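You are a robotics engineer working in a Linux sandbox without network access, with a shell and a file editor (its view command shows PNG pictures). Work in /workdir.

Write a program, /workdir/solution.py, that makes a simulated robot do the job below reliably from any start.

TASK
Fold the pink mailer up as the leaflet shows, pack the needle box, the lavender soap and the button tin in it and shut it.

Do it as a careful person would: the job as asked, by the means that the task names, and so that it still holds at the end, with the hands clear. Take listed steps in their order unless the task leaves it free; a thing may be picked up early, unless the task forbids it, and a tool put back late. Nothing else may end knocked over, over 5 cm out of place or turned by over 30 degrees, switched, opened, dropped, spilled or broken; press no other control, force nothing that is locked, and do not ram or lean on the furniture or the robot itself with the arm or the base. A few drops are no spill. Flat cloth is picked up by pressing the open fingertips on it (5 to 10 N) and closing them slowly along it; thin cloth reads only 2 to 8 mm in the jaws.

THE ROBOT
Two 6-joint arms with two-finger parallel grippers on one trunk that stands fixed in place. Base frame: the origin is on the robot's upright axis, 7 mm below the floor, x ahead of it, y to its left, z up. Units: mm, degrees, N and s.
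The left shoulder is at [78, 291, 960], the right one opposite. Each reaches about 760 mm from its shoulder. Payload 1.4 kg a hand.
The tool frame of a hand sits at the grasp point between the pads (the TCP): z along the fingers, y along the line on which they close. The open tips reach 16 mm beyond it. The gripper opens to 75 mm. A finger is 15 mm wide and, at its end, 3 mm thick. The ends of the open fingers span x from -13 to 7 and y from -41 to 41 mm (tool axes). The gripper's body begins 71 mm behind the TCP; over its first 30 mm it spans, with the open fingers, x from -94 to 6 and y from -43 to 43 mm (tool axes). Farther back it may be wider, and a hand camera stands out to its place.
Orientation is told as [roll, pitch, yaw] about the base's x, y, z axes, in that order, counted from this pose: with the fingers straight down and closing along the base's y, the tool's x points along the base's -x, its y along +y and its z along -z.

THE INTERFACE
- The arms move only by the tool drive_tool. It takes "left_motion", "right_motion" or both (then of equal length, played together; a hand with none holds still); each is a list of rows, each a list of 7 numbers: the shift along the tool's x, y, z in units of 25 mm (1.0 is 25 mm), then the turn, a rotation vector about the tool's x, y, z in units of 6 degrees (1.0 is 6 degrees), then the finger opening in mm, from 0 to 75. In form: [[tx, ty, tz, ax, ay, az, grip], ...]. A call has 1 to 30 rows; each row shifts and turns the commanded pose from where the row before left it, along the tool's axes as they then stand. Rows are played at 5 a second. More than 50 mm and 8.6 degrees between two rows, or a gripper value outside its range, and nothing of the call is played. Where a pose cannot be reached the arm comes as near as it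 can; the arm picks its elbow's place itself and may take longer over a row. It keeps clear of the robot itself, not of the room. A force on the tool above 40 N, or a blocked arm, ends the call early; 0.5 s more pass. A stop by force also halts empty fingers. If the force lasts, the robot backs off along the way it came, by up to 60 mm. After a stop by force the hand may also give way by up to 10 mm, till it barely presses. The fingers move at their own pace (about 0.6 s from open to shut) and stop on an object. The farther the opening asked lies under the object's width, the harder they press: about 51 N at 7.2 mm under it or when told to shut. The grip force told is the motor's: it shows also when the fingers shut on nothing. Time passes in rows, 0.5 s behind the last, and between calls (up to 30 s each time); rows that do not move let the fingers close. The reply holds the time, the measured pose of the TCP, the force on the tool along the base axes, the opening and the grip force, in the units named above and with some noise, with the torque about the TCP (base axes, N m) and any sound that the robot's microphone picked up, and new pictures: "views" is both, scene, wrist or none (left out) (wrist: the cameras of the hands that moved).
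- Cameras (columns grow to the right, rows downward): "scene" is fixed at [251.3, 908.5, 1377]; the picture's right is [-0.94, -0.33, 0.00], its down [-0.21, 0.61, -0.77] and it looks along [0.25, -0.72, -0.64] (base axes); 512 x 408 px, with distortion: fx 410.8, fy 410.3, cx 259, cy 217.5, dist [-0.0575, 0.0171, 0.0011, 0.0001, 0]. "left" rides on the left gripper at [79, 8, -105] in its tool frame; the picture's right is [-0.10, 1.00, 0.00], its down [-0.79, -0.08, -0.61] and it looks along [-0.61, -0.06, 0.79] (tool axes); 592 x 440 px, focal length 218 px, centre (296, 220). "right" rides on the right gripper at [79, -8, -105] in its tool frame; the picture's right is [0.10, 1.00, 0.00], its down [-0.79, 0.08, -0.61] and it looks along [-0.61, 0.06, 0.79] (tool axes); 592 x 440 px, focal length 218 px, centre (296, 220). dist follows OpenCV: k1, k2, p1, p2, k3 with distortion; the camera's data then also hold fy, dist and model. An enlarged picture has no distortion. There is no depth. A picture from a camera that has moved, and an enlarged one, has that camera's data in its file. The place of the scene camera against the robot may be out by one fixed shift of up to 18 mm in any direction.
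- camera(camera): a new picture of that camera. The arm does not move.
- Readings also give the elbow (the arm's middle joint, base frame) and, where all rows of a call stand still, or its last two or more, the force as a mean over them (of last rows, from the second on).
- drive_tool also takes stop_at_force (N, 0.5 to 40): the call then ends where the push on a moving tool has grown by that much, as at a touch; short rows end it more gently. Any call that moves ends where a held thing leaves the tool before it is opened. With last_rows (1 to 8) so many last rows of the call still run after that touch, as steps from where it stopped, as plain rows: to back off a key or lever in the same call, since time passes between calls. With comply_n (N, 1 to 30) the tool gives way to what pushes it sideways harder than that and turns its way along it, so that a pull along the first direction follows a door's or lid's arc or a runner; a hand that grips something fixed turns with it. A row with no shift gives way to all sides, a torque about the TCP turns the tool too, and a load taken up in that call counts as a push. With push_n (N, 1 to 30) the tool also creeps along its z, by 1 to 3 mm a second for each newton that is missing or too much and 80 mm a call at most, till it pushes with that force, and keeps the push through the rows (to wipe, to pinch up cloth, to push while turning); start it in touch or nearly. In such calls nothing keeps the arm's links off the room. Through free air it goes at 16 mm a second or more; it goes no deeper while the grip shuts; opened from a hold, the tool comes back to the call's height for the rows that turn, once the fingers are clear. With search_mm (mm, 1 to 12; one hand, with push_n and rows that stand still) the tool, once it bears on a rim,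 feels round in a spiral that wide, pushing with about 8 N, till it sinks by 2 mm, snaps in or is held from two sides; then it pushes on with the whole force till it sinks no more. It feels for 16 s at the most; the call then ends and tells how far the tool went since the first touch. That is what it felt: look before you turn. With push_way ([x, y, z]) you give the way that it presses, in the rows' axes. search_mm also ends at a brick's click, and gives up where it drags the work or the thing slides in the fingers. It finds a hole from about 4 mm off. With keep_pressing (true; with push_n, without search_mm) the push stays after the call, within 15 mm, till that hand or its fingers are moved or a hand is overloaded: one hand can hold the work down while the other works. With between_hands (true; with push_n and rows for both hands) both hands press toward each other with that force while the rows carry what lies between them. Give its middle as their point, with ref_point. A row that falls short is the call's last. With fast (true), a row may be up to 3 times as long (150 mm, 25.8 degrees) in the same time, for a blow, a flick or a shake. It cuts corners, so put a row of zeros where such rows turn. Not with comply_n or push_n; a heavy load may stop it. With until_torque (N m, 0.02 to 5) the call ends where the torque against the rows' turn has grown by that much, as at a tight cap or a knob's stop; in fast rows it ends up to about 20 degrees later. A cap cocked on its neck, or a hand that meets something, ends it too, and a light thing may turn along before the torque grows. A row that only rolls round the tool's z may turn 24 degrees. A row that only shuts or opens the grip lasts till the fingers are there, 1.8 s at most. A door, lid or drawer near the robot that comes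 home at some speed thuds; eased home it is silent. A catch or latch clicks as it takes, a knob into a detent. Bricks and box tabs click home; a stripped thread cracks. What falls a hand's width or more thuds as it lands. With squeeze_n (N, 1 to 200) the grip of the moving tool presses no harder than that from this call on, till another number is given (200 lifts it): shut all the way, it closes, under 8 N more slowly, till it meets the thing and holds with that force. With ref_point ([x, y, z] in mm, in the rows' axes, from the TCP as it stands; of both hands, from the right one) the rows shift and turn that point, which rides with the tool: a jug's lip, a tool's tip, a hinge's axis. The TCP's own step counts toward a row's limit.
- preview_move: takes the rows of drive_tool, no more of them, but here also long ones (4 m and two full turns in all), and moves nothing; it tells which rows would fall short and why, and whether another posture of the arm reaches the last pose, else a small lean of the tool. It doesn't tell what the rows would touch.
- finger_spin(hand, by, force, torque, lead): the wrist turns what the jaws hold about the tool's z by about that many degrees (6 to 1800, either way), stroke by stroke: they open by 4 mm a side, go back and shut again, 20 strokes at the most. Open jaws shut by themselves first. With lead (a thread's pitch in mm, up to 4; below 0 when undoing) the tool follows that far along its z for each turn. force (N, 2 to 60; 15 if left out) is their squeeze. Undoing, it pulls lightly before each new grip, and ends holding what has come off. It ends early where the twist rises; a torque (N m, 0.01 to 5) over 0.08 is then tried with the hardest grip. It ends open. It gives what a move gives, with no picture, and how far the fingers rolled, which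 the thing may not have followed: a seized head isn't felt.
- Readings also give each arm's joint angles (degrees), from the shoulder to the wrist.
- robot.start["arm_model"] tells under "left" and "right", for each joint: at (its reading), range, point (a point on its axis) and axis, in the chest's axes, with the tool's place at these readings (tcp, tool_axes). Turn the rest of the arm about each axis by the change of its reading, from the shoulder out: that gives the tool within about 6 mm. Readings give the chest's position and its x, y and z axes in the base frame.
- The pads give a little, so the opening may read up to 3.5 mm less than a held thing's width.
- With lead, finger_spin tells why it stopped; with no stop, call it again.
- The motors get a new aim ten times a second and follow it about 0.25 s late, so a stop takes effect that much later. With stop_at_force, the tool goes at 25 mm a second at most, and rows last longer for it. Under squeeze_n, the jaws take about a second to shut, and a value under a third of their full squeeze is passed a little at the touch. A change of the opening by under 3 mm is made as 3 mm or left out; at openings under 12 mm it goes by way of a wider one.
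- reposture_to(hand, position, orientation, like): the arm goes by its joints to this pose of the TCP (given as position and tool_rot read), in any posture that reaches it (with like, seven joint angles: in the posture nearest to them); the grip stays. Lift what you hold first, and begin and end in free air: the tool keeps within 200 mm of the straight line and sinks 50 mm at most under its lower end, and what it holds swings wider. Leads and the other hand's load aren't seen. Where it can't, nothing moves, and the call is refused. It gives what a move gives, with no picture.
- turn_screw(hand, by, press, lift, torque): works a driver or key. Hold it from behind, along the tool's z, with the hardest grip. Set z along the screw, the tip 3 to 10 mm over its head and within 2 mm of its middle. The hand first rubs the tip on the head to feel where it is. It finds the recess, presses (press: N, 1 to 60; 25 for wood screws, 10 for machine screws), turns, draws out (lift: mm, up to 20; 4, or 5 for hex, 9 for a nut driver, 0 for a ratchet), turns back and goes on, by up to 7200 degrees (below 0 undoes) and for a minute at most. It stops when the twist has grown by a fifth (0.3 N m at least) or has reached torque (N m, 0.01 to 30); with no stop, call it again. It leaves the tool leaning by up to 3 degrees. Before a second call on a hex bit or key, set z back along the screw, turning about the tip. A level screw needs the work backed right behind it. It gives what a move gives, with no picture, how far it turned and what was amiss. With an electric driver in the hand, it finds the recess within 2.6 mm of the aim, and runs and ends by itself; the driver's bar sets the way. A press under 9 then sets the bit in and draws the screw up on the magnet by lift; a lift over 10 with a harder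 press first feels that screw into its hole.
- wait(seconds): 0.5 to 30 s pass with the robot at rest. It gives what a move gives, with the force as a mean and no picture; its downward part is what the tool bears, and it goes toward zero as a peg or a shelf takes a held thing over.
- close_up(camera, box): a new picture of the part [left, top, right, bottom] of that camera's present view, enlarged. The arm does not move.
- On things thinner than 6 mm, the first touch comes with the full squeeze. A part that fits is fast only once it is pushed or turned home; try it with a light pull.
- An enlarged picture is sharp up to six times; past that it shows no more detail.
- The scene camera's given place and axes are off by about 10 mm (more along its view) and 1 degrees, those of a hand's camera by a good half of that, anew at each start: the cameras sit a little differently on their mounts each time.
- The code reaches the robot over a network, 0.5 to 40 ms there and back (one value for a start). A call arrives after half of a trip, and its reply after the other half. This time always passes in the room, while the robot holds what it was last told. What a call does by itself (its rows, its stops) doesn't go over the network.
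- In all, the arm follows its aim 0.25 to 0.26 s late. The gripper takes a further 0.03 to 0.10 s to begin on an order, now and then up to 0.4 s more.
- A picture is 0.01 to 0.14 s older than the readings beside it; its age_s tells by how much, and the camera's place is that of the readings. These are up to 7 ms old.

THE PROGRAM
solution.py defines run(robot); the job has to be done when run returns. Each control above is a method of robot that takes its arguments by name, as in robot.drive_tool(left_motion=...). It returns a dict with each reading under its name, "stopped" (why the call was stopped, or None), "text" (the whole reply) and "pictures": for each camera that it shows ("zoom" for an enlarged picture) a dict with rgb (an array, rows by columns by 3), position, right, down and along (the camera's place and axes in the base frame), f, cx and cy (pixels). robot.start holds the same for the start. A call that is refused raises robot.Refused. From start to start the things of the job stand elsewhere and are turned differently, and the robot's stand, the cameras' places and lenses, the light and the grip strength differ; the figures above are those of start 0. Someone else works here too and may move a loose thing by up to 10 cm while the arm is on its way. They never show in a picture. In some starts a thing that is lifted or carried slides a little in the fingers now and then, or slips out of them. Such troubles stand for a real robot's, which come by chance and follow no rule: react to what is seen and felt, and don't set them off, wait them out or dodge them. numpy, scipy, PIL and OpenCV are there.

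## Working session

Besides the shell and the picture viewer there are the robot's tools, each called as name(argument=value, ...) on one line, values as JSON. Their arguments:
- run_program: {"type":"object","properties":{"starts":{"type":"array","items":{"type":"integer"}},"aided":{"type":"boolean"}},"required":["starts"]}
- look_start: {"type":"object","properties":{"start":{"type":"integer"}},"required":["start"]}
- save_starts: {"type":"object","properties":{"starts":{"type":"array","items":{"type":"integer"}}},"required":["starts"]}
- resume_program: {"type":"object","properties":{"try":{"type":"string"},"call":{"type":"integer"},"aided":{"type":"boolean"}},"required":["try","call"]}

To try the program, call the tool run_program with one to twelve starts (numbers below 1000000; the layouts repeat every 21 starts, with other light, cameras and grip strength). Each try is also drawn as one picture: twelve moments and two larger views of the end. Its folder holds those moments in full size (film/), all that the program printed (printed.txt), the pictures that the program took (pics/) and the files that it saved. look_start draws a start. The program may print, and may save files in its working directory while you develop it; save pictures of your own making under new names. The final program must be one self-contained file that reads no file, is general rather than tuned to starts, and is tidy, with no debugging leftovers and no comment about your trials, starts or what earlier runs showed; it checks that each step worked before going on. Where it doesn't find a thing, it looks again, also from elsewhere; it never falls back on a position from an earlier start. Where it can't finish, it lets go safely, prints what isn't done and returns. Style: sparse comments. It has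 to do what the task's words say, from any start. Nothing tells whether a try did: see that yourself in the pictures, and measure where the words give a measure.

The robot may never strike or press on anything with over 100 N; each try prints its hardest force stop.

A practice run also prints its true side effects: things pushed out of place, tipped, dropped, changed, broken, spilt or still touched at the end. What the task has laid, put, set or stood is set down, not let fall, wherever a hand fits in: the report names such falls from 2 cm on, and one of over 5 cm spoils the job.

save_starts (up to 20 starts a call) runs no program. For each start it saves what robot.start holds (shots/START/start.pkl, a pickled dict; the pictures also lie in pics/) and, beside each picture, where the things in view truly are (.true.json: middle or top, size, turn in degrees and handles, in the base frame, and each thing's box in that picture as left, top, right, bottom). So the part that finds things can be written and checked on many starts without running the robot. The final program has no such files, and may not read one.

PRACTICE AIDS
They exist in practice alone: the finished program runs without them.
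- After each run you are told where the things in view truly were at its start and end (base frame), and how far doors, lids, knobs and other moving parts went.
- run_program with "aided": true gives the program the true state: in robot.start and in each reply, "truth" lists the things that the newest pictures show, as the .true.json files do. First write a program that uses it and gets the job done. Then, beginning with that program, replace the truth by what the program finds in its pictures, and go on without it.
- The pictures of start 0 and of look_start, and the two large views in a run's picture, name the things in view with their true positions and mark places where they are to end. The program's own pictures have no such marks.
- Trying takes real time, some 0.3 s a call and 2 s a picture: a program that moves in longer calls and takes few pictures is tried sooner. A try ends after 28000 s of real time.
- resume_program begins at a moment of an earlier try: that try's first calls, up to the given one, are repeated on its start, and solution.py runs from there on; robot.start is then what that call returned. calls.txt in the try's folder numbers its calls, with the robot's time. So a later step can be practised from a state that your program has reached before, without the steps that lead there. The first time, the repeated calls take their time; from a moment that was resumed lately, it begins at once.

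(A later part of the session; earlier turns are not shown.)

```bash
cd /workdir && sed -n 1,160p src/70_job.py; sed -n 240,254p runs/137_start129/calls.txt; grep -n -B3 -A6 "STOP 252" runs/137_start129/log.txt | cut -c1-150
```

```text
# ---------------------------------------------------------------- the job

FLOOR_SPOTS = [(0, 0), (45, 0), (-45, 0), (0, -35), (70, -35), (-70, -35)]
SQUARE = vec(400, 20, -85)  # a pose in which most steps are in easy reach


def crosswise(mailer):
    """A pose in which the lid is in easy reach, too."""
    return vec(390, 80, -30) if cos(mailer.yaw) > -0.2 else vec(390, 80, -150)


def angles(start, end, step=18):
    return np.linspace(start, end, int(abs(end - start) / step) + 2)


def lid_edges():
    return [(('wing', s), (s * 100, 229.4), (s * 0.34, 0.94)) for s in (-1, 1)]


def far_pins(mailer, side):
    return pins(mailer, [(-side * u, -5) for u in (50, 65, 25)], 18)


def side_folds(side, values):
    return dict(zip(side_panels(side), values))


class Job(Hands):
    shut = False

    def pry(self, arm, path):
        """Feel for the table beside a flat panel, then lift the panel by its edge."""
        self.rig.move(arm, path[1], dict(push=-9 * Z, rows=4))
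        path = [dict(point, at=point['at'] + (arm.tip - arm.aim[0] + 1) * Z) for point in path]
        inward = unit(path[2]['push'] * [1, 1, 0])
        self.rig.move(arm, dict(path[1], push=-2.5 * Z, rows=2), dict(at=path[1]['at'] + 8 * inward, step=3),
                      dict(push=path[2]['push'] + inward - 3.5 * Z, rows=3))
        self.rig.move(arm, *path[2:-1], dict(rows=5))
        self.note(arm, '.top')  # DEBUG
        self.rig.move(arm, path[-1])

    def shove(self, arm, path, release):
        """Fold a crease as far as a stroke goes, dwell there and ease back by some of its points."""
        self.guide(arm, path[1:] + [dict(path[-1], rows=14)])
        self.rig.move(arm, *[dict(point, push=0 * Z, step=20) for point in path[::-1][:release + 1]])

    def bring_near(self):
        """Push the flat blank to where both hands reach it."""
        for _ in range(3):
            if self.attempt(self.arrange, lid_prying, crosswise(self.mailer), EASY - 6):
                break
        for arm in self.rig.arms:
            self.park(arm)

    def start_lid(self):
        self.pry(*self.prepare(lid_prying, crosswise(self.mailer)))
        self.look({'lid': 16})

    def start_front(self):
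        def recipe(mailer):
            bowed = mailer.folded({'back': 10, 'lid': mailer['lid'] + 16})
            shapes = [mailer] + [bowed.tipped(angle).folded({'front': angle}) for angle in angles(0, 57)]
            return ([shoving(shapes, edge, 1, step=20, reach=34) for edge in lid_edges()],
                    pins(mailer, [(u, -108) for u in (30, -30, 70, -70)]))

        self.shove(*self.prepare(recipe, crosswise(self.mailer), 16), 9)
        self.look({'front': 18})

    def fold_front(self):
        def recipe(mailer):
            shapes = [mailer.folded({'front': angle}) for angle in angles(mailer['front'], 161)]
            return ([shoving(shapes[:-3], ('front', (u, -129.3), (0, -1)), 4) + poking(shapes[-4:], 'front', (u, -114), 4)[2:]
                     for u in (-28, 28)], pins(mailer, [(u, 26) for u in (0, 30, -30)], 27))

        self.shove(*self.prepare(recipe, crosswise(self.mailer), 24), 4)
        self.look({'front': 84})

    def stand_lid(self):
        """Take the lid by its tuck flap and bend it up, so that it stays high enough to be taken by a wing."""
        def recipe(mailer):
            back, lid = mailer['back'], mailer['lid']
            folds = [*np.linspace((lid, max(48 - back - lid, 0)), (117 - back, -15), 6), (117 - back, -15), (64 - back, 0)]
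            shapes = [mailer.folded({'lid': lid, 'tuck': tuck}) for lid, tuck in folds]
            return ([leading(shapes, ('tuck', (s * 55, 284), (s * 0.3, 1)), steady=100, ease=45, first=mailer) for s in (-1, 1)],
                    pins(mailer, FLOOR_SPOTS, 24))

        arm, path = self.prepare(recipe, crosswise(self.mailer), 20)
        self.guide(arm, path[1:], squeeze_n=30)
        self.look({'lid': 50 - self.mailer['back'] / 2, 'tuck': 0})

    def fold_back(self):
        """Take the lid by a wing and press the back wall right down with it, which also bends the lid aside."""
        def recipe(mailer):
            backs = [*np.linspace(mailer['back'], 151, 7), 151, 125, 95]
            slants = np.interp(range(10), [0, 1, 6, 9], [mailer['back'] + mailer['lid'], 76, 66, 58])
            shapes = [mailer.folded(dict(back=back, lid=slant - back, front=62)) for back, slant in zip(backs, slants)]
            strokes = [leading(shapes, (('wing', s), (s * 108, 203), (s * 0.6, 0.8))) for s in (-1, 1)]
            for points in strokes:
                for point, shape, force in zip(points[2:], shapes, (0, 3, 4, 5, 6, 7, 8, 8, 0, 0)):
                    point['push'] = force * shape.on('back', 0, 0)[1][:, 2]
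                points[9]['rows'] = 14
            return strokes, pins(shapes[0], [(u, -28) for u in (0, 45, -45)], 27)

        arm, path = self.prepare(recipe, vec(400, 60, -112))
        self.guide(arm, path[1:10], squeeze_n=40)
        self.rig.move(arm, *path[10:])
        self.look({'back': 72, 'lid': -35})

    def fold_ear(self, wall, side):
        """Fold an ear in, or part of the way where one hand does not reach all of it."""
        def stroke(mailer, end, toll):
            first, *onward = angles(max(mailer[ear] + 5, 26), end, 25)
            folds = [(first, mailer[wall]), *[(angle, 86) for angle in (*onward, end)], (0.82 * end, 88), (0.63 * end, 93)]
            shapes = [mailer.folded(dict(zip((ear, wall), fold))) for fold in folds]
            points = leading(shapes, (ear, (side * 130, v * 100), (side * 0.6, v)), 32, 36, steady=6, ease=50, first=mailer)
            points[-5].update(rows=12, toll=toll)
            return points

        def recipe(mailer):
            spots = (40, 0), (65, 0), (15, 0), (70, 30), (70, -30), (130, 0), (-150, 0), (-215, -10)
            stages = [(end, toll) for end, toll in ((146, 0), (98, 14), (76, 24)) if end > 2 * mailer[ear] + 20]
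            return [stroke(mailer, *stage) for stage in stages], pins(mailer, spots * vec(-side, 1), 20)

        ear, v = (wall + ' ear', side), 1 if wall == 'back' else -1
        arm, path = self.prepare(recipe, SQUARE, 30)
        self.guide(arm, path[1:], squeeze_n=8)
        self.look({ear: 0.86 * path[-1]['shape'][ear], wall: 79 - 5 * v})

    def start_side(self, side):
        def recipe(mailer):
            shapes = [mailer.folded(side_folds(side, (0, angle, 0))) for angle in (0, 2, 18, 36, 54, 72)]
            return ([prying(shapes, (('inner', side), (side * 251, 0), (side, 0)), 9)],
                    pins(mailer, [(side * u, -15) for u in (0, 50, -50)], 26))

        self.pry(*self.prepare(recipe, SQUARE, 22))
        self.look({('inner', side): 27})

    def raise_side(self, side):
        """Take a side by its inner wall and bend first that crease and then the outer wall's."""
        def recipe(mailer):
            outer, top, inner = (mailer[crease] for crease in side_panels(side)[:3])
            folds = [*np.linspace((outer, top, max(inner, 56 - outer - top)), (1, 10, 98), 4),
                     *np.linspace((29, 8, 73), (84, 3, 24), 3), (52, 5, 58)]
            points = leading([mailer.folded(side_folds(side, values)) for values in folds],
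                             (('inner', side), (side * 226, -18), (side, -0.4)), steady=100, ease=45, first=mailer)
            loads = (0, 3, 1), (0, 6, 10), (0, 1, 1), (2, 0, 1), (6, 0, 12), (0, 0, 3)
            for point, (inward, down, rows) in zip(points[4:], loads):
                point.update(push=mailer.way(-side * inward, 0, -down), rows=rows)
            outside = ridge_pins(mailer, [-side]) if mailer.rolled(-side) else pins(mailer, [(-side * 130, 0)], 24)
            return [points], pins(mailer, [(-side * u, -5) for u in (65, 40)], 24) + outside

        arm, path = self.prepare(recipe, SQUARE, 24)
        self.guide(arm, path[1:], squeeze_n=40)
        self.look(side_folds(side, (46, 4, 54)))

    def open_side(self, side):
        """Unroll a side that has not caught, so that it clears the ears again."""
        arm, path = self.prepare(lambda mailer: ([unrolling(mailer, side)], far_pins(mailer, side)), SQUARE)
        self.guide(arm, path[1:])
        self.look(side_folds(side, (34, 22, 50)))
240 646.2 s drive_tool
241 647.7 s drive_tool
242 652.2 s drive_tool
243 656.4 s drive_tool
244 656.4 s camera
245 656.4 s camera
246 656.4 s close_up
247 670.2 s drive_tool
248 671.1 s drive_tool
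249 677.8 s drive_tool
250 678.5 s drive_tool
251 679.4 s drive_tool
252 681.8 s drive_tool
253 683.1 s drive_tool
254 684.8 s drive_tool
21-   shift [365. 185. -90.] 1 left
22-== 225 [373, 188, 737] y-91 
23-plan 20 right sunk1 == 246 front=86 fe+=81
24:>> fold_ear back 1 plan 25 right sunk-1    ## STOP 252 stopped in row 7 (left hand): the force on the tool passed its limit at 40 N (the readings a
25-TROUBLE stopped in row 7 (left hand): the force on the tool passed its limit at 40 N (the readings are from after the stop); the commanded pose is 
26-== 263 [371, 188, 737] y-92 be+=9
27->> fold_ear back 1    best pose None 17 49
28-plan 23 right sunk-2    ## STOP 268 stopped in row 7 (left hand): the force on the tool passed its limit at 40 N (the readings are from after the s
29-TROUBLE stopped in row 7 (left hand): the force on the tool passed its limit at 40 N (the readings are from after the stop); the commanded pose is 
30-== 279 
```

```bash
cd /workdir && cat src/20_arm.py | sed -n '/^class Arm/,$p'; cat mk.sh
```

```text
class Arm:
    """One arm. Its poses are true poses of the fingertips: joint offsets and friction are made up for."""

    def __init__(self, side, reply):
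        self.side = side
        self.offsets = np.zeros(6)
        self.mount = np.zeros(6)
        self.lag, self.sag = TYPICAL_LAG.copy(), np.zeros(6)
        self.read(reply)
        self.grip, self.spot, self.load, self.unsure = 75, 0 * Z, 0, False
        self.restart()

    def read(self, reply):
        axes = Rotation.from_euler('xyz', reply[self.side + '_tool_rot'], degrees=True).as_matrix() @ DOWN
        self.reading = np.array(reply[self.side + '_position'], float) + axes @ TIP, axes
        self.q = solve(self.side, *self.reading)[0]
        self.felt = np.array(reply[self.side + '_contact_force'], float)
        self.width = float(reply[self.side + '_width'])

    def restart(self):
        self.command = self.reading
        self.aim = self.pose
        self.push, self.way, self.trim = np.zeros(3), np.zeros(6), np.zeros(6)

    @property
    def pose(self):
        return chain(self.side, self.q + self.offsets)[:2]

    @property
    def tip(self):
        return self.pose[0]

    def pressing(self, way):
        """How hard the fingertips press one way, from how far they stand off their aim."""
        levers = torques(self.side, self.q, way)
        return self.push @ way + (self.aim[0] - self.tip) @ way / max(1000 * levers @ (levers / STIFFNESS), 4)

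    def joints_for(self, tip, axes):
        q, slack = solve(self.side, tip, axes)
        q = q - self.offsets
        return q, np.minimum(slack + 2, np.minimum(q - JOINT_LOW, JOINT_HIGH - q).min(-1))

    def slack(self, tip, axes):
        return self.joints_for(tip, axes)[1]

    def plan(self, path):
        """One state for each row along waypoints that may name at, axes, push, spot, grip, evenly, step and rows."""
        (tip, axes), push, grip, way, trim = self.aim, self.push, self.grip, self.way, self.trim
        last, spot, states = self.joints_for(tip, axes)[0], self.spot, []
        for point in path:
            shift, swing = point.get('at', tip) - tip, turn_of(axes.T @ point.get('axes', axes))
            more, opening, spot = point.get('push', push) - push, point.get('grip', grip), point.get('spot', spot)
            count = int(np.ceil(max(point.get('rows', 1), np.linalg.norm(shift) / point.get('step', 25),
                                    np.linalg.norm(swing) / 7.5)))
            for grip in np.linspace(grip if 'evenly' in point else opening, opening, count + 1)[1:]:
                tip, axes, push = tip + shift / count, axes @ turn(swing / count), push + more / count
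                q, slack = self.joints_for(tip, axes)
                way = np.clip(way + (q - last) / 0.12, -1, 1)
                trim, last = trim * np.exp(-abs(q - last) / 2), q
                loads = torques(self.side, q, push, spot), own_weight(self.side, q)
                press, weight = np.degrees(loads / STIFFNESS)
                target = q + (self.lag + GEAR_LOSS * abs(press + weight)) * way + self.sag + trim + press
                if slack < 0:
                    raise Trouble(f'the {self.side} hand does not reach {tip.round()}')
                target = np.clip(target, np.maximum(JOINT_LOW + 0.7, [-180, -180, 20, -180, -180, -180]),
                                 JOINT_HIGH - 0.7)
                states.append(dict(command=chain(self.side, target)[:2], aim=(tip, axes),
                                   push=push, grip=grip, spot=spot, way=way, trim=trim))
        return states

    def nudge(self):
        """Lean on the joints that stuck short of the aim."""
        error = self.joints_for(*self.aim)[0] - self.q
        off = abs(error) > vec(0.08, 0.08, 0.1, 0.15, 0.2, 0.5)
        leaning = np.sign(error) * self.way > 0.9
        self.trim = np.where(off, np.where(leaning, np.clip(self.trim + 0.7 * error, -1, 1), 0), self.trim)
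        self.way = np.where(off, np.sign(error), self.way)


def row_toward(start, end):
    """The longest allowed row from one commanded pose toward another, and the pose that it ends in."""
    tcp, axes = start[0] - start[1] @ TIP, start[1]
    shift, swing = end[0] - end[1] @ TIP - tcp, turn_of(axes.T @ end[1])
    count = int(max(np.linalg.norm(shift) / 49, np.linalg.norm(swing) / 8.4)) + 1
    row = [*(axes.T @ shift / count / 25).tolist(), *(swing / count / 6).tolist()]
    axes = axes @ turn(swing / count)
    return row, end if count == 1 else (tcp + shift / count + axes @ TIP, axes)


class Rig:
    """The robot: both arms and the cameras."""

    def __init__(self, robot):
        self.robot = robot
        self.robot = robot if isinstance(robot, Spy) else Spy(robot)  # DEBUG
        self.left, self.right = self.arms = Arm('left', robot.start), Arm('right', robot.start)
        self.scene_mount = np.zeros(6)
        self.reply, self.clicks = robot.start, 0

    def other(self, arm):
        return self.right if arm is self.left else self.left

    def take(self, reply):
        self.reply = reply
        self.clicks += str(reply.get('heard')).count('click')
        for arm in self.arms:
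            arm.read(reply)

    def move(self, arm, *path, **options):
        self.move_together({arm: path}, **options)

    def move_together(self, paths, **options):
        plans = {arm: arm.plan(path) for arm, path in paths.items()}
        due, length = 0, max(len(plan) for plan in plans.values())
        while due < length:
            motion, numbers = {arm.side + '_motion': [] for arm in plans}, []
            while due < length and len(numbers) < 30:
                states = [plan[min(due, len(plan) - 1)] for plan in plans.values()]
                for arm, state in zip(plans, states):
                    row, command = row_toward(arm.command, state['command'])
                    motion[arm.side + '_motion'].append(row + [float(state['grip'])])
                    vars(arm).update(state, command=command)
                numbers.append(due)
                due += all(arm.command is state['command'] for arm, state in zip(plans, states))
            self.take(self.robot.drive_tool(**motion, **options))
            stop = self.reply['stopped']
            hitch = stop or ''.join(self.reply[key] for key in self.reply if 'out of reach' in key)
            card_slid = 'left the tool' in hitch and not any(arm.load for arm in plans)
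            for arm in (self.arms if stop else plans if hitch else ()):
                arm.command, arm.unsure = arm.reading, True
                if not card_slid:
                    arm.restart()
            if card_slid:
                due = numbers[min(int(re.search(r'row (\d+)|$', hitch)[1] or 30), len(numbers)) - 1]
                plans = {arm: plans.get(arm) or arm.plan([{}]) for arm in self.arms}
            elif hitch:
                raise Trouble(hitch)

    def confirm(self, arm):
        """A stop changes the robot's commanded pose: set it to a known one again."""
        if arm.unsure:
            tip, axes = arm.command
            angles = Rotation.from_matrix(axes @ DOWN).as_euler('xyz', degrees=True)
            with contextlib.suppress(self.robot.Refused):
                self.take(self.robot.reposture_to(hand=arm.side, position=(tip - axes @ TIP).tolist(),
                                                  orientation=angles.tolist()))
                arm.unsure = False

    def settle(self, arm, within=1.2, tries=3):
        for _ in range(tries):
            if np.linalg.norm(arm.tip - arm.aim[0]) < within or np.linalg.norm(arm.felt) > 16:
                return
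            arm.nudge()
            self.move(arm, {})

    def view(self, arm=None, box=None):
        """A new picture from a hand's camera, or else from the scene camera."""
        name = arm.side if arm else 'scene'
        if box is None:
            picture = self.robot.camera(camera=name)['pictures'][name]
        else:
            picture = self.robot.close_up(camera=name, box=[int(edge) for edge in box])['pictures']['zoom']
        return View(picture, self, arm)


#!/bin/bash
# mk.sh STATE 'python statements' : builds a resume experiment with notes on
cd /workdir; cat > exp/cur.py <<EOT
@logged
def run(robot):
    H=resume(robot,'$1');Hands.quiet=${3:-0}
    $2
EOT
./build.sh exp/cur.py
```

```bash
cd /workdir && OMP_NUM_THREADS=1 python3 exp/replay.py 137_start129/246; sed -n 131,160p exp/dbg.py; sed -n 1,200p src/45_plan.py
```

```text
plan 25 right l [-65.   0.   1.] z [ 0.3 -0.  -0.9] x [-0.9  0.3 -0.3] [ -5.  27. 129.  23. -20. 101.]
r [155.  88.  48.] z [-0.8  0.3 -0.5] x [ 0.3 -0.5 -0.8] [ 28.  43. 115. -30.  38.  -4.]
r [129.  79.  38.] z [-0.8  0.3 -0.5] x [ 0.3 -0.5 -0.8] [ 31.  45. 113. -33.  35.  -1.]
r [126.  58.  46.] z [-0.8  0.2 -0.6] x [ 0.5 -0.5 -0.7] [ 34.  41. 108. -13.  32.  -6.]
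r [117.  33.  45.] z [-0.5  0.6 -0.6] x [ 0.4 -0.5 -0.8] [ 49.  35. 120. -25.  -6.   8.]
r [105.  26.  46.] z [-0.2  0.7 -0.7] x [ 0.2 -0.7 -0.7] [ 56.  39. 105.  -2. -27.  32.]
r [90. 25. 46.] z [ 0.1  0.6 -0.8] x [-0.1 -0.8 -0.6] [ 59.  51.  77.  35. -37.  62.]
r [90. 25. 46.] z [ 0.1  0.6 -0.8] x [-0.1 -0.8 -0.6] [ 57.  52.  73.  39. -32.  62.]
r [101.  24.  45.] z [-0.1  0.6 -0.8] x [ 0.1 -0.8 -0.6] [ 55.  44.  90.  20. -24.  41.]
r [112.  23.  42.] z [-0.3  0.5 -0.8] x [ 0.4 -0.7 -0.6] [ 53.  40.  99.   9. -15.  21.]
r [112.  23.  42.] z [-0.2  0.5 -0.9] x [ 0.4 -0.8 -0.5] [ 52.  43.  93.  18. -13.  21.]
r [119.   7.  73.] z [-0.2  0.5 -0.9] x [ 0.4 -0.8 -0.5] [ 53.  36.  96.  21. -14.  22.]
247 l 25; sunk0 248 l 2; 249 r 19; 250 r 2; 251 r 7; 252 r 4; 253 r 4; 254 r 4; 255 r 12; 256 r 3; 257 r 3; 258 r 4; 259 r 3; 260 l 5; 261 r 13; 262 l 17; 
def verbose():
    b=Hands.begin
    def begin(H,plan):
        if plan.path: plan_of(H,(plan.hold or [])+plan.path)
        r=b(H,plan);H.holder and H.note(H.holder,'.hold');return r
    Hands.begin=begin
def loud(name):
    f=getattr(Job,name)
    def g(H,*a):
        Hands.quiet=0
        try: f(H,*a)
        finally: Hands.quiet=1
    g.__name__=name;setattr(Job,name,g)
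def precise(side=1):
    global show,PRECISE;PRECISE=True
    def show(rig,arm,m,tag=''):
        I=lambda v,k=0:','.join(f'{x:.{k}f}' for x in v);S=rig.robot;t=S.T['pink mailer']
        A=lambda n:(f"{S.T[n]['now']:.1f}" if S.T[n]['n']>=S.moved else '?')
        print(S.n+getattr(rig,'n0',0),tag,arm.side[0],I(m.local(arm.tip),1),'e',I((arm.tip-arm.aim[0])@m.axes),'F',I(arm.felt@m.axes),f'w{arm.width:.1f} |',I(t['centre'][:2]),f"{t['yaw']:.0f}",t['tilt'] or '','| f',A('front'),'b',A('back'),'oti',*[A(c) for c in side_panels(side)[:3]])
def wrenches():
    t=Rig.take
    def take(rig,r):
        t(rig,r)
        with open('wrench.pkl','ab') as o: pickle.dump((rig.robot.n+getattr(rig,'n0',0),r['stopped'],{a.side:dict(q=a.q,cmd=solve(a.side,*a.command)[0],F=a.felt,T=r[a.side+'_ft_torque'],unsure=a.unsure,sag=a.sag,push=a.push) for a in rig.arms},r['text'] if r['stopped'] else ''),o)
    Rig.take=take
# ---------------------------------------------------------------- keeping clear

def hand_balls():
    """Balls that fill the shut hand: place from the fingertips, radius, finger (-1, 0, 1) and room wanted."""
    balls = []
    for finger in (-1, 1):
        for back, radius, across in ((3, 1.5, [0]), (6, 1.7, [-1]), (9, 2, [-2]), (13, 2.4, [-11, -4, 3]),
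                                     (18, 2.8, [-18, -7, 3]), (25, 3.5, [-26, -12, 2]), (34, 5, [-34, -17, 1]),
                                     (45, 7, [-42, -22, -1]), (58, 10, [-58, -32, -4]), (73, 12, [-79, -42, -5])):
            balls += [(x, finger * radius, -back, radius, finger, min(back * 0.2 - 0.5, 10)) for x in across]
    balls += [(x, y, -92, 14, 0, 10) for x in (-80, -55, -30, -5) for y in (-29, 0, 29)]
    balls += [(-42, 0, -back, 32, 0, 12) for back in (125, 155)]
    balls += [(x, 0, -128, 10, 0, 10) for x in (10, 30, 50)] + [(84, 0, -131, 23, 0, 10)]
    return np.array(balls, float)


def all_attitudes():
    leans = [turn(heading(around) * tilt) for tilt in range(0, 101, 10)
             for around in np.linspace(0, 360, max(4 * round(6.4 * sin(tilt) + 0.45), 1), endpoint=False)]
    return (np.array(leans)[:, None] @ DOWN @ spin(Z, np.arange(0, 360, 15))).reshape(-1, 3, 3)


def pinching(normal, play=(0,)):
    """Attitudes that close along a way, give or take some degrees of tilt."""
    first = np.roll(attitude(normal, Z + 0.001 * X), -1, 1)
    both = np.array([first, first @ spin(Z, 180)])
    return (both[:, None, None] @ spin(Y, np.arange(0, 360, 5))[:, None] @ spin(X, vec(*play))).reshape(-1, 3, 3)


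HAND, PALM_EDGE = hand_balls(), vec(8, 0, -87)
BALL_RADIUS = np.r_[HAND[:, 3], 34, 40, 54, 52, 50, 48, 47, 47, 42, 42, 42, 50]
BALL_ROOM = np.r_[HAND[:, 5], [14] * 12]
BALL_GROUPS = [24, 48, 62, 66, 68, 74]  # finger, finger, palm, camera, wrist, forearm, upper arm
BULKY, COARSE = BALL_RADIUS > 6, (BALL_RADIUS > 11) | (BALL_RADIUS < 1.6)
ATTITUDES = all_attitudes()
PLATE = vec(60, 0, 873), vec(125, 425, 22)


def balls(side, q, grip):
    tip, axes, joints = chain(side, q)
    hand = tip[..., None, :] + (HAND[:, :3] + np.outer(HAND[:, 4], Y) * grip / 2) @ np.swapaxes(axes, -1, -2)
    (shoulder, _), (elbow, across), (cuff, _), (wrist, motor) = joints[1:5]
    crook = elbow + 0.06 * (cuff - elbow) + 0.22 * np.cross(cuff - elbow, across)
    links = [wrist, wrist + 64 * motor, *np.linspace(crook, cuff, 6), *np.linspace(shoulder, elbow, 5)[1:]]
    return np.concatenate([hand, np.stack(links, -2)], -2)


def leaning(arm, q, push):
    """The posture to command for a push."""
    return q - arm.offsets + np.degrees(torques(arm.side, q, push) / STIFFNESS) * (1 + GEAR_LOSS)


def bodies(arm, q, grip, push=0 * Z):
    """An arm's balls as they truly lie and as they are commanded: the robot keeps these, too, clear of itself."""
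    return balls(arm.side, np.array([q, leaning(arm, q, push)]), grip)


def sweep(arm, path):
    """The arm's bodies along a path, with and without its pushes."""
    stances, commands = [], []
    for point in path:
        for push in 0 * Z, point.get('push', 0 * Z):
            command = leaning(arm, point['q'], push)
            if not commands or span(np.array(commands), command).min() > 4:
                commands.append(command)
                stances.append(bodies(arm, point['q'], point.get('grip', 20), push))
    return stances


def standing(arm):
    return sweep(arm, [dict(q=solve(arm.side, *arm.aim)[0], grip=arm.grip, push=arm.push)])


def jostling(own, others):
    """By how many mm an arm's bodies are too near to the robot's plate or to the other arm's."""
    own, radius, lacks = own[..., COARSE, :], BALL_RADIUS[COARSE], []
    for kind, room in enumerate((11, 19)):
        gaps = box_distance(own[kind], *PLATE) - 7 * kind
        for other in others:
            apart = distance.cdist(other[kind, COARSE], own[kind].reshape(-1, 3)) - radius[:, None]
            gaps = np.minimum(gaps, apart.min(0).reshape(gaps.shape))
        lacks.append((room + radius - gaps).max(-1))
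    return np.maximum(*lacks) * 1.5


def entry(hold, axes):
    """The pose from which a hand begins a hold that ends in some attitude."""
    axes = turn(hold.get('askew', 0 * Z)) @ axes
    return hold['first'] - 1.5 * hold.get('grip', 0) * axes[..., 2], axes


class Planner:
    """Finds postures and paths that keep the hands clear of the mailer, the table's things and each other."""

    def __init__(self, rig, table):
        self.rig, self.table = rig, table
        self.chance, self.caution = np.random.default_rng(0), 0

    def crowding(self, arm, q, grip, shapes, others, touch=(), least=0, push=0 * Z):
        """By how many mm each posture lacks the room it wants."""
        points, _ = own = bodies(arm, q, grip, push)
        gaps = np.minimum(points[..., 2] - self.table.height + 2, self.table.room(points))
        for shape in shapes:
            gaps = np.minimum(gaps, shape.distance(points, touch))
            if touch:
                gaps[..., BULKY] = np.minimum(gaps[..., BULKY], shape.distance(points[..., BULKY, :]) + 8)
        gaps[..., 0] -= arm.load
        return np.maximum((np.maximum(BALL_ROOM, least) + BALL_RADIUS - gaps).max(-1),
                          jostling(own, others) + 1.5 * least + self.caution)

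    def hindrance(self, arm, q, grip, point, others):
        """The cost of some postures at a stroke's point, from the room they lack and from how far they yield."""
        shapes = [] if 'hug' in point else [point['shape'], *point.get('later', ())]
        push = point.get('push', 0 * Z)
        lack = self.crowding(arm, q, grip, shapes, others, point.get('touch', ()), point.get('room', 0), push)
        if 'first' in point:
            entering = solve(arm.side, *entry(point, chain(arm.side, q)[1]))[0]
            lack = np.maximum(lack, jostling(bodies(arm, entering, grip), ()) - 10)
        command = leaning(arm, q, push)
        over = np.maximum(np.maximum(JOINT_LOW - command, command - JOINT_HIGH) + 2, 0).sum(1)
        return (span(command + arm.offsets, q) / 8) ** 2 + over ** 2 + np.maximum(lack, 0) ** 2 / 2

    def stroke(self, arm, points, others=(), limit=90):
        """Choose the hand's attitude at each point of a stroke; returns its cost and its waypoints.

        A point names at (a place, or a function of the attitudes) and the mailer's shape by then. It may
        name the attitudes allowed (options), a cost of them (wish) and the panels that the fingers may touch.
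        """
        layers, grip = [], 0
        for point in points:
            grip = point.get('grip', grip)
            axes = point.get('options', point['shape'].axes @ ATTITUDES)
            cost = point.get('wish', lambda _: 0)(axes) + np.zeros(len(axes))
            axes, cost = axes[cost < 25], cost[cost < 25]
            at = point['at'](axes) if callable(point['at']) else np.tile(point['at'], (len(axes), 1))
            q, slack = arm.joints_for(at, axes)
            q += arm.offsets
            if 'first' in point:
                slack = np.minimum(slack, arm.slack(*entry(point, axes)))
            cost += point.get('toll', 0) + 3 / np.maximum(slack - 2, 0.1) + (q[:, 4] / 75) ** 8
            cost += ('wary' in point) * beyond(-slack, -9, 2.5)
            borne = (at[:, 2] > self.table.height + 5) | (self.table.inland(at) > 15)
            at, axes, q, cost = (values[borne & (slack > 3.5)] for values in (at, axes, q, cost))
            before = np.zeros(len(q), int)
            if layers:
                _, last_axes, last_q, last_cost, _ = layers[-1]
                last_axes = point.get('turned', np.eye(3)) @ last_axes
                change = 12 * point.get('steady', 1) * (3 - axes.reshape(-1, 9) @ last_axes.reshape(-1, 9).T)
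                change += last_cost + 99 * (abs(q[:, 5:] - last_q[:, 5]) > point.get('roll', 70))
                before, cost = change.argmin(1), cost + change.min(1)
            order, enough = np.argsort(cost), limit
            for first in range(0, len(order), 100):
                batch = order[first:first + 100]
                if cost[batch[0]] < enough:
                    cost[batch] += self.hindrance(arm, q[batch], grip, point, others)
                    enough = min(enough, cost[batch].min() + (0.01 if point is points[-1] else 20))
            if not (cost < enough).any():
                return np.inf, None
            layers.append([values[cost < enough] for values in (at, axes, q, cost, before)])
        path, index = [], layers[-1][3].argmin()
        for point, (at, axes, q, _, before) in zip(points[::-1], layers[::-1]):
            path.insert(0, dict(point, at=at[index], axes=axes[index], q=q[index]))
            index = before[index]
        return layers[-1][3].min(), path

    def route(self, arm, goal, mailer, grip=None):
        """Waypoints through free air from the arm's aim to a posture."""
        ends, others = np.array([solve(arm.side, *arm.aim)[0], goal]), standing(self.rig.other(arm))
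        grip = arm.grip if grip is None else grip
        tight = self.crowding(arm, ends, grip, [mailer], others, least=10)

        def free(a, b):
            q = np.linspace(a, b, int(span(a, b).max() / 1.6) + 2)
            allowed = np.maximum((tight + 1 - span(q[..., None, :], ends) / 2).max(-1), -3) + leeway
            return (self.crowding(arm, q, grip, [mailer], others, least=10) <= allowed).all(0)

        for leeway in 0, 7, 12:
            stops, trail = [ends[0]], self.connect(arm.side, ends, free)
            if trail:
                break
        else:
            raise Trouble('a hand finds no free way')
        while trail:
            reached = max(i for i, stop in enumerate(trail) if i == 0 or free(stops[-1], stop))
            stops, trail = stops + [trail[reached]], trail[reached + 1:]
        postures = np.vstack([np.linspace(a, b, int(span(a, b) / 6.5) + 2)[1:] for a, b in zip(stops, stops[1:])])
        tips, tools, _ = chain(arm.side, postures)
        steps = np.clip(tips[:, 2] - self.table.height, 6, 22 if arm.load else 45)
        return ([dict(grip=grip, rows=4)] * int(abs(grip - arm.grip) > 10)
                + [dict(at=at, axes=axes, step=step, push=0 * Z, grip=grip) for at, axes, step in zip(tips, tools, steps)])

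    def connect(self, side, ends, free):
        """Grow a tree of free moves from each end till they meet; returns the postures after the first."""
        trees = [[[end]] for end in ends]
        for growth in range(45):
            tips = [np.array([branch[-1] for branch in tree]) for tree in trees]
            gaps = span(tips[0][:, None], tips[1])
            lengths = gaps + span(tips[0], ends[0])[:, None] + span(tips[1], ends[1])
            order = np.argsort(lengths if growth < 3 else gaps * self.chance.uniform(0.4, 1, gaps.shape), axis=None)
            for first in range(0, min(len(order), 60 if growth < 3 else 12), 6):
```

```bash
cd /workdir && ./mk.sh '137_start129/246' "t=Rig.take
    def take(rig,r): t(rig,r);print(callno(H),'L',rig.left.felt,rig.left.tip-rig.left.aim[0],rig.left.push,'R',rig.right.felt)
    Rig.take=take;Hands.quiet=1;H.attempt(H.fold_ear,'back',1)"
```

```text
(no output)
```

resume_program(try="137_start129", call=246, aided=true)

```text
start 129: the program ran to its end; ended at 694 s after 17 calls; force stops 1, the hardest at 40 N; side effects: none; picture: runs/138_start129/film.png
truly, at the start (base frame, mm): pink mailer middle [438.0, 219.0, 737.0], turned -35.0 degrees; needle box middle [556.0, -175.0, 752.0], turned -98.0 degrees; pink mailer inside top [440.0, 222.0, 739.0], turned -35.0 degrees; lavender soap middle [649.0, -195.0, 752.0], turned -107.0 degrees; button tin middle [464.0, -155.0, 752.0], turned -102.0 degrees; pink mailer left front ear middle [287.0, 212.0, 737.0], turned to -0.0 degrees (shut 90.0, open 0.0); pink mailer front wall middle [385.0, 143.0, 737.0], turned to 0.0 degrees (shut 90.0, open 0.0); narrow cream board middle [556.0, -175.0, 740.0], turned -102.0 degrees; pink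 mailer left outer wall middle [327.0, 296.0, 737.0], turned to -0.0 degrees (shut 90.0, open 0.0); pink mailer left wall top middle [294.0, 318.0, 737.0], turned to 0.0 degrees (shut 90.0, open 0.0); pink mailer right front ear middle [485.0, 75.0, 737.0], turned to -0.0 degrees (shut 90.0, open 0.0); pink mailer left inner wall middle [262.0, 341.0, 737.0], turned to 0.0 degrees (shut 90.0, open 0.0); pink mailer left back ear middle [391.0, 363.0, 737.0], turned to 0.0 degrees (shut 90.0, open 0.0); pink mailer back wall middle [491.0, 295.0, 737.0], turned to -0.0 degrees (shut 90.0, open 0.0); pink mailer right outer wall middle [549.0, 142.0, 737.0], turned to -0.0 degrees (shut 90.0, open 0.0); pink mailer right wall top middle [582.0, 119.0, 737.0], turned to 0.0 degrees (shut 90.0, open 0.0)
truly, at the end (base frame, mm): pink mailer middle [371.0, 188.0, 737.0], turned -92.0 degrees; needle box middle [556.0, -175.0, 752.0], turned -98.0 degrees; pink mailer inside top [375.0, 187.0, 739.0], turned -92.0 degrees; lavender soap middle [649.0, -195.0, 752.0], turned -107.0 degrees; button tin middle [464.0, -155.0, 752.0], turned -102.0 degrees; pink mailer right lid wing middle [494.0, 69.0, 839.0], turned to 1.0 degrees (shut 90.0, open 0.0); pink mailer right back ear middle [433.0, 66.0, 771.0], turned to 9.0 degrees (shut 90.0, open 0.0); pink mailer right front ear middle [334.0, 90.0, 774.0], turned to 81.0 degrees (shut 90.0, open 0.0); pink mailer left front ear middle [309.0, 309.0, 772.0], turned to -18.0 degrees (shut 90.0, open 0.0); pink mailer left lid wing middle [501.0, 297.0, 838.0], turned to 0.9 degrees (shut 90.0, open 0.0); pink mailer lid middle [498.0, 183.0, 838.0], turned to -31.6 degrees (shut 90.0, open 0.0); pink mailer right outer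 wall middle [367.0, 53.0, 737.0], turned to -0.0 degrees (shut 90.0, open 0.0); pink mailer right wall top middle [366.0, 13.0, 737.0], turned to 0.1 degrees (shut 90.0, open 0.0); pink mailer front wall middle [313.0, 190.0, 773.0], turned to 86.1 degrees (shut 90.0, open 0.0); pink mailer left back ear middle [448.0, 305.0, 769.0], turned to -9.0 degrees (shut 90.0, open 0.0); pink mailer right inner wall middle [364.0, -26.0, 737.0], turned to 0.0 degrees (shut 90.0, open 0.0)
truly, parts that move: pink mailer left front ear turns from 90 (shut) to 0 (open) degrees: -0 at the start, -53.9 to -0 on the way, -18 at the end; pink mailer front wall turns from 90 (shut) to 0 (open) degrees: 0 at the start, 0 to 154.1 on the way, 86.1 at the end; pink mailer left outer wall turns from 90 (shut) to 0 (open) degrees: -0 at the start, -0 to 0.7 on the way, 0.1 at the end; pink mailer left wall top turns from 90 (shut) to 0 (open) degrees: 0 at the start, 0 to 0 on the way, 0 at the end; pink mailer right front ear turns from 90 (shut) to 0 (open) degrees: -0 at the start, -52.9 to 144.1 on the way, 81 at the end; pink mailer left inner wall turns from 90 (shut) to 0 (open) degrees: 0 at the start, 0 to 0 on the way, 0 at the end; pink mailer left back ear turns from 90 (shut) to 0 (open) degrees: 0 at the start, -24.3 to 0 on the way, -9 at the end; pink mailer back wall turns from 90 (shut) to 0 (open) degrees: -0 at the start, -1.3 to 145.6 on the way, 68.8 at the end
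== 263 [371, 188, 737] y-92 front=86 lid=-32 fe-=-18 be-=-9 fe+=81 be+=9
DONE
```

```bash
cd /workdir && cut -c1-170 runs/138_start129/log.txt | head -12; grep -n "^def pins" -A14 src/55_strokes.py; grep -n "^def torques" -A8 src/*.py | cut -d- -f3-; grep -n "STIFFNESS =\|GEAR_LOSS =\|TYPICAL_LAG =" src/*.py
```

```text
plan 25 right 247 L [-0.2 -0.1 15.6] [-3.5  3.   1.2] [  0.   0. -12.] R [5.5 2.7 0.5]
sunk-1 248 L [ 0.1 -1.  24.4] [-7.   3.7 -0.4] [  0.   0. -20.] R [4.5 3.1 0.3]
249 L [-0.6 -0.3 25.3] [-6.9  3.9 -0.4] [  0.   0. -20.] R [0.8 0.7 2.3]
250 L [-0.2  0.2 25.7] [-6.9  3.9 -0.4] [  0.   0. -20.] R [ 4.1  3.6 -3.8]
251 L [-0.4 -1.3 24.2] [-6.9  3.9 -0.4] [  0.   0. -20.] R [-3.6 -2.9  3.6]
   ## STOP 6 stopped in row 7 (left hand): the force on the tool passed its limit at 40 N (the readings are from after the stop); the commanded pose is now the measured o
252 L [2.2 1.1 2.8] [-2.   2.8  3.2] [  0.   0. -20.] R [-0.4  0.   0.6]
TROUBLE stopped in row 7 (left hand): the force on the tool passed its limit at 40 N (the readings are from after the stop); the commanded pose is now the measured one
253 L [0.5 0.6 2. ] [-0.  -0.3  0.1] [0. 0. 0.] R [-1.5 -1.9 -0.2]
254 L [0.3 0.  2.7] [-0.1 -0.3  0.2] [0. 0. 0.] R [ 3.9  3.5 -3.5]
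255 L [ 2.  -0.2  0.7] [ 0.  -0.5  0.2] [0. 0. 0.] R [ 4.6  3.3 -1. ]
256 L [ 0.9 -0.5 -2.2] [-0.6 -1.9 -2.2] [0. 0. 0.] R [ 4.2  2.3 -3. ]
214:def pins(shape, spots, force=14, **more):
215-    """Holds that press the shut fingertips on some spots of the flat card."""
216-    return [dict(at=shape.at(*spot, CARD / 2), push=-force * Z, shape=shape, wish=upright, **more) for spot in spots]
217-
218-
219-def clasp(shape, wall, side, force=14):
220-    """A hold that takes an ear and turns it down onto the floor, which also stands its wall upright."""
221-    ear, v = (wall + ' ear', side), 1 if wall == 'back' else -1
222-    stood, edge, rest = shape.folded({wall: 93, ear: 90}), (ear, (side * 131, v * 102), (0, v)), 93 - shape[wall]
223-    fingers = shape.way(0, sin(8 + v * rest / 2), -cos(8 + v * rest / 2))
224-    return dict(leading([stood], edge, steady=0)[1], at=rim(stood, edge)[0], first=rim(shape, edge)[0], grip=24, push=-force * Z,
225-                askew=shape.way(-v * rest, 0), roll=360, wish=lambda tools: (angle_to(tools[..., 2], fingers) / 20) ** 2)
226-
227-
228-def wall_grips(shape, sides, force=18):
src/10_base.py:127:def torques(side, q, push, spot=0 * Z):
    """The joints' torques (N m) that press with the fingertips, or with a spot that lies some way from them."""
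    tip, axes, joints = chain(side, q)
    tip = tip + axes @ spot
    return np.stack([(np.cross(tip - point, push) * axis).sum(-1) for point, axis in joints], -1) / 1000


def own_weight(side, q):
    """The joints' torques (N m) that bear the arm."""
src/20_arm.py:3:STIFFNESS = vec(80, 80, 80, 10, 10, 10)
src/20_arm.py:4:TYPICAL_LAG, GEAR_LOSS = vec(0.37, 0.65, 0.6, 0.52, 0.7, 0.6), 0.16
```

```bash
cd /workdir && ./build.sh exp/full.py && mkdir -p bak/139 && cp -r src solution.py bak/139/ && grep -c chart_board solution.py
```

```text
2
```

run_program(starts=[140,148,151,152,154,155,158,159,160,163,164,166], aided=true)

```text
start 140: the program ran to its end; ended at 2572 s after 1108 calls; force stops 0; side effects: none; picture: runs/139_start140/film.png
truly, at the start (base frame, mm): pink mailer middle [331.0, 326.0, 735.0], turned -72.0 degrees; needle box middle [515.0, -26.0, 750.0], turned -94.0 degrees; pink mailer inside top [334.0, 328.0, 737.0], turned -72.0 degrees; lavender soap middle [609.0, -39.0, 750.0], turned -103.0 degrees; button tin middle [421.0, -12.0, 750.0], turned -98.0 degrees; pink mailer front wall middle [242.0, 298.0, 735.0], turned to 0.0 degrees (shut 90.0, open 0.0); pink mailer right front ear middle [281.0, 184.0, 735.0], turned to -0.0 degrees (shut 90.0, open 0.0); pink mailer right outer wall middle [373.0, 198.0, 735.0], turned to -0.0 degrees (shut 90.0, open 0.0); pink mailer left front ear middle [206.0, 412.0, 735.0], turned to -0.0 degrees (shut 90.0, open 0.0); pink mailer back wall middle [419.0, 355.0, 735.0], turned to -0.0 degrees (shut 90.0, open 0.0); pink mailer right wall top middle [385.0, 160.0, 735.0], turned to 0.0 degrees (shut 90.0, open 0.0); pink mailer left outer wall middle [289.0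, 455.0, 735.0], turned to -0.0 degrees (shut 90.0, open 0.0); pink mailer right back ear middle [455.0, 241.0, 735.0], turned to 0.0 degrees (shut 90.0, open 0.0); pink mailer right inner wall middle [397.0, 123.0, 735.0], turned to 0.0 degrees (shut 90.0, open 0.0); pink mailer left wall top middle [276.0, 493.0, 735.0], turned to 0.0 degrees (shut 90.0, open 0.0); pink mailer left back ear middle [380.0, 469.0, 735.0], turned to 0.0 degrees (shut 90.0, open 0.0)
truly, at the end (base frame, mm): pink mailer left wall top middle [306.0, 257.0, 809.0], turned to 87.3 degrees (shut 90.0, open 0.0); pink mailer left outer wall middle [305.0, 260.0, 772.0], turned to 89.6 degrees (shut 90.0, open 0.0); pink mailer left lid wing middle [311.0, 248.0, 779.0], turned to 91.9 degrees (shut 90.0, open 0.0); pink mailer left inner wall middle [307.0, 253.0, 773.0], turned to 92.1 degrees (shut 90.0, open 0.0); pink mailer lid middle [335.0, 166.0, 806.0], turned to 91.4 degrees (shut 90.0, open 0.0); pink mailer back wall middle [388.0, 182.0, 772.0], turned to 91.0 degrees (shut 90.0, open 0.0); pink mailer tuck flap middle [283.0, 150.0, 771.0], turned to 88.3 degrees (shut 90.0, open 0.0); pink mailer front wall middle [280.0, 149.0, 772.0], turned to 89.3 degrees (shut 90.0, open 0.0); pink mailer right wall top middle [362.0, 75.0, 809.0], turned to 87.3 degrees (shut 90.0, open 0.0); pink mailer right lid wing middle [362.0, 83.0, 779.0], turned to 89.2 degrees (shut 90.0, open 0.0); pink mailer right inner wall middle [361.0, 78.0, 773.0], turned to 92.2 degrees (shut 90.0, open 0.0); pink mailer right outer wall middle [363.0, 71.0, 772.0], turned to 89.6 degrees (shut 90.0, open 0.0)
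truly, parts that move: pink mailer front wall turns from 90 (shut) to 0 (open) degrees: 0 at the start, 0 to 156.9 on the way, 89.3 at the end; pink mailer right front ear turns from 90 (shut) to 0 (open) degrees: -0 at the start, -63.7 to 144.8 on the way, 89.5 at the end; pink mailer right outer wall turns from 90 (shut) to 0 (open) degrees: -0 at the start, -4.3 to 92.3 on the way, 89.6 at the end; pink mailer left front ear turns from 90 (shut) to 0 (open) degrees: -0 at the start, -63.7 to 144.5 on the way, 89.5 at the end; pink mailer back wall turns from 90 (shut) to 0 (open) degrees: -0 at the start, -0 to 142.4 on the way, 91 at the end; pink mailer right wall top turns from 90 (shut) to 0 (open) degrees: 0 at the start, -0.2 to 90.1 on the way, 87.3 at the end; pink mailer left outer wall turns from 90 (shut) to 0 (open) degrees: -0 at the start, -0.7 to 90.3 on the way, 89.6 at the end; pink mailer right back ear turns from 90 (shut) to 0 (open) degrees: 0 at the start, -15.8 to 146.5 on the way, 89.5 at the end
The mailer is folded, packed and shut.
DONE

start 148: the program ran to its end; ended at 1924 s after 845 calls; force stops 0; side effects: none; picture: runs/139_start148/film.png
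truly, at the start (base frame, mm): pink mailer middle [431.0, 182.0, 737.0], turned -70.0 degrees; needle box middle [375.0, -245.0, 751.0], turned 26.0 degrees; pink mailer inside top [435.0, 183.0, 738.0], turned -70.0 degrees; lavender soap middle [339.0, -157.0, 752.0], turned 17.0 degrees; button tin middle [411.0, -333.0, 752.0], turned 22.0 degrees; narrow cream board middle [375.0, -245.0, 739.0], turned 22.0 degrees; pink mailer front wall middle [344.0, 150.0, 737.0], turned to 0.0 degrees (shut 90.0, open 0.0); pink mailer right front ear middle [386.0, 37.0, 737.0], turned to -0.0 degrees (shut 90.0, open 0.0); pink mailer left front ear middle [304.0, 263.0, 737.0], turned to -0.0 degrees (shut 90.0, open 0.0); pink mailer right inner wall middle [504.0, -20.0, 737.0], turned to 0.0 degrees (shut 90.0, open 0.0); pink mailer right outer wall middle [477.0, 55.0, 737.0], turned to -0.0 degrees (shut 90.0, open 0.0); pink mailer left outer wall middle [385.0, 308.0, 737.0], turned to -0.0 degrees (shut 90.0, open 0.0); pink mailer right wall top middle [491.0, 17.0, 737.0], turned to 0.0 degrees (shut 90.0, open 0.0); pink mailer left wall top middle [372.0, 346.0, 737.0], turned to 0.0 degrees (shut 90.0, open 0.0); pink mailer back wall middle [519.0, 213.0, 737.0], turned to -0.0 degrees (shut 90.0, open 0.0); pink mailer right back ear middle [558.0, 100.0, 737.0], turned to 0.0 degrees (shut 90.0, open 0.0)
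truly, at the end (base frame, mm): pink mailer middle [454.0, -38.0, 737.0], turned -69.0 degrees; narrow cream board middle [376.0, -245.0, 739.0], turned 22.0 degrees; pink mailer right wall top middle [487.0, -127.0, 810.0], turned to 89.1 degrees (shut 90.0, open 0.0); pink mailer right front ear middle [458.0, -138.0, 772.0], turned to 89.5 degrees (shut 90.0, open 0.0); pink mailer right outer wall middle [489.0, -130.0, 773.0], turned to 89.6 degrees (shut 90.0, open 0.0); pink mailer right inner wall middle [486.0, -123.0, 774.0], turned to 90.4 degrees (shut 90.0, open 0.0); pink mailer right lid wing middle [486.0, -118.0, 780.0], turned to 91.7 degrees (shut 90.0, open 0.0); pink mailer left wall top middle [420.0, 51.0, 810.0], turned to 91.8 degrees (shut 90.0, open 0.0); pink mailer front wall middle [400.0, -58.0, 773.0], turned to 89.4 degrees (shut 90.0, open 0.0); pink mailer tuck flap middle [403.0, -57.0, 772.0], turned to 88.2 degrees (shut 90.0, open 0.0); pink mailer left outer wall middle [419.0, 54.0, 773.0], turned to 89.6 degrees (shut 90.0, open 0.0); pink mailer lid middle [454.0, -38.0, 807.0], turned to 91.5 degrees (shut 90.0, open 0.0); pink mailer left lid wing middle [425.0, 43.0, 780.0], turned to 93.3 degrees (shut 90.0, open 0.0)
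truly, parts that move: pink mailer front wall turns from 90 (shut) to 0 (open) degrees: 0 at the start, 0 to 156.8 on the way, 89.4 at the end; pink mailer right front ear turns from 90 (shut) to 0 (open) degrees: -0 at the start, -63.2 to 144.3 on the way, 89.5 at the end; pink mailer left front ear turns from 90 (shut) to 0 (open) degrees: -0 at the start, -63.2 to 145.3 on the way, 89.5 at the end; pink mailer right inner wall turns from 90 (shut) to 0 (open) degrees: 0 at the start, 0 to 128.2 on the way, 90.4 at the end; pink mailer right outer wall turns from 90 (shut) to 0 (open) degrees: -0 at the start, -2 to 91.9 on the way, 89.6 at the end; pink mailer left outer wall turns from 90 (shut) to 0 (open) degrees: -0 at the start, -0 to 90.3 on the way, 89.6 at the end; pink mailer right wall top turns from 90 (shut) to 0 (open) degrees: 0 at the start, -0.2 to 91.7 on the way, 89.1 at the end; pink mailer left wall top turns from 90 (shut) to 0 (open) degrees: 0 at the start, -1.9 to 94.4 on the way, 91.8 at the end
The mailer is folded, packed and shut.
DONE

start 151: the program ran to its end; ended at 1829 s after 806 calls; force stops 0; side effects: none; picture: runs/139_start151/film.png
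truly, at the start (base frame, mm): pink mailer middle [402.0, 229.0, 750.0], turned -148.0 degrees; needle box middle [359.0, -264.0, 765.0], turned 16.0 degrees; pink mailer inside top [404.0, 225.0, 752.0], turned -148.0 degrees; lavender soap middle [338.0, -171.0, 765.0], turned 7.0 degrees; button tin middle [379.0, -357.0, 765.0], turned 12.0 degrees; pink mailer right outer wall middle [287.0, 158.0, 750.0], turned to -0.0 degrees (shut 90.0, open 0.0); pink mailer right back ear middle [347.0, 88.0, 750.0], turned to 0.0 degrees (shut 90.0, open 0.0); pink mailer right wall top middle [253.0, 137.0, 750.0], turned to 0.0 degrees (shut 90.0, open 0.0); narrow cream board middle [359.0, -264.0, 753.0], turned 12.0 degrees; pink mailer right inner wall middle [219.0, 117.0, 750.0], turned to 0.0 degrees (shut 90.0, open 0.0); pink mailer right front ear middle [251.0, 244.0, 750.0], turned to -0.0 degrees (shut 90.0, open 0.0); pink mailer back wall middle [450.0, 149.0, 750.0], turned to -0.0 degrees (shut 90.0, open 0.0); pink mailer right lid wing middle [401.0, 12.0, 750.0], turned to 0.0 degrees (shut 90.0, open 0.0); pink mailer front wall middle [353.0, 308.0, 750.0], turned to 0.0 degrees (shut 90.0, open 0.0); pink mailer lid middle [498.0, 72.0, 750.0], turned to -0.0 degrees (shut 90.0, open 0.0); pink mailer left back ear middle [552.0, 214.0, 750.0], turned to 0.0 degrees (shut 90.0, open 0.0)
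truly, at the end (base frame, mm): pink mailer middle [423.0, 24.0, 750.0], turned -70.0 degrees; narrow cream board middle [359.0, -264.0, 753.0], turned 13.0 degrees; pink mailer left wall top middle [390.0, 113.0, 824.0], turned to 88.6 degrees (shut 90.0, open 0.0); pink mailer left outer wall middle [389.0, 116.0, 787.0], turned to 89.6 degrees (shut 90.0, open 0.0); pink mailer left lid wing middle [395.0, 105.0, 794.0], turned to 92.5 degrees (shut 90.0, open 0.0); pink mailer right wall top middle [456.0, -66.0, 824.0], turned to 88.6 degrees (shut 90.0, open 0.0); pink mailer right outer wall middle [457.0, -69.0, 787.0], turned to 89.6 degrees (shut 90.0, open 0.0); pink mailer right inner wall middle [454.0, -62.0, 788.0], turned to 90.9 degrees (shut 90.0, open 0.0); pink mailer lid middle [423.0, 24.0, 821.0], turned to 91.5 degrees (shut 90.0, open 0.0)
truly, parts that move: pink mailer right outer wall turns from 90 (shut) to 0 (open) degrees: -0 at the start, -0 to 92 on the way, 89.6 at the end; pink mailer right back ear turns from 90 (shut) to 0 (open) degrees: 0 at the start, -27.2 to 145.8 on the way, 89.5 at the end; pink mailer right wall top turns from 90 (shut) to 0 (open) degrees: 0 at the start, -0.7 to 90.9 on the way, 88.6 at the end; pink mailer right inner wall turns from 90 (shut) to 0 (open) degrees: 0 at the start, 0 to 128.6 on the way, 90.9 at the end; pink mailer right front ear turns from 90 (shut) to 0 (open) degrees: -0 at the start, -57.4 to 143.2 on the way, 89.5 at the end; pink mailer back wall turns from 90 (shut) to 0 (open) degrees: -0 at the start, -0.1 to 146.6 on the way, 90.9 at the end; pink mailer right lid wing turns from 90 (shut) to 0 (open) degrees: 0 at the start, -0.4 to 164.7 on the way, 91.5 at the end; pink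 mailer front wall turns from 90 (shut) to 0 (open) degrees: 0 at the start, 0 to 155.2 on the way, 89.4 at the end
The mailer is folded, packed and shut.
DONE

start 152: the program ran to its end; ended at 2085 s after 955 calls; force stops 0; side effects: none; picture: runs/139_start152/film.png
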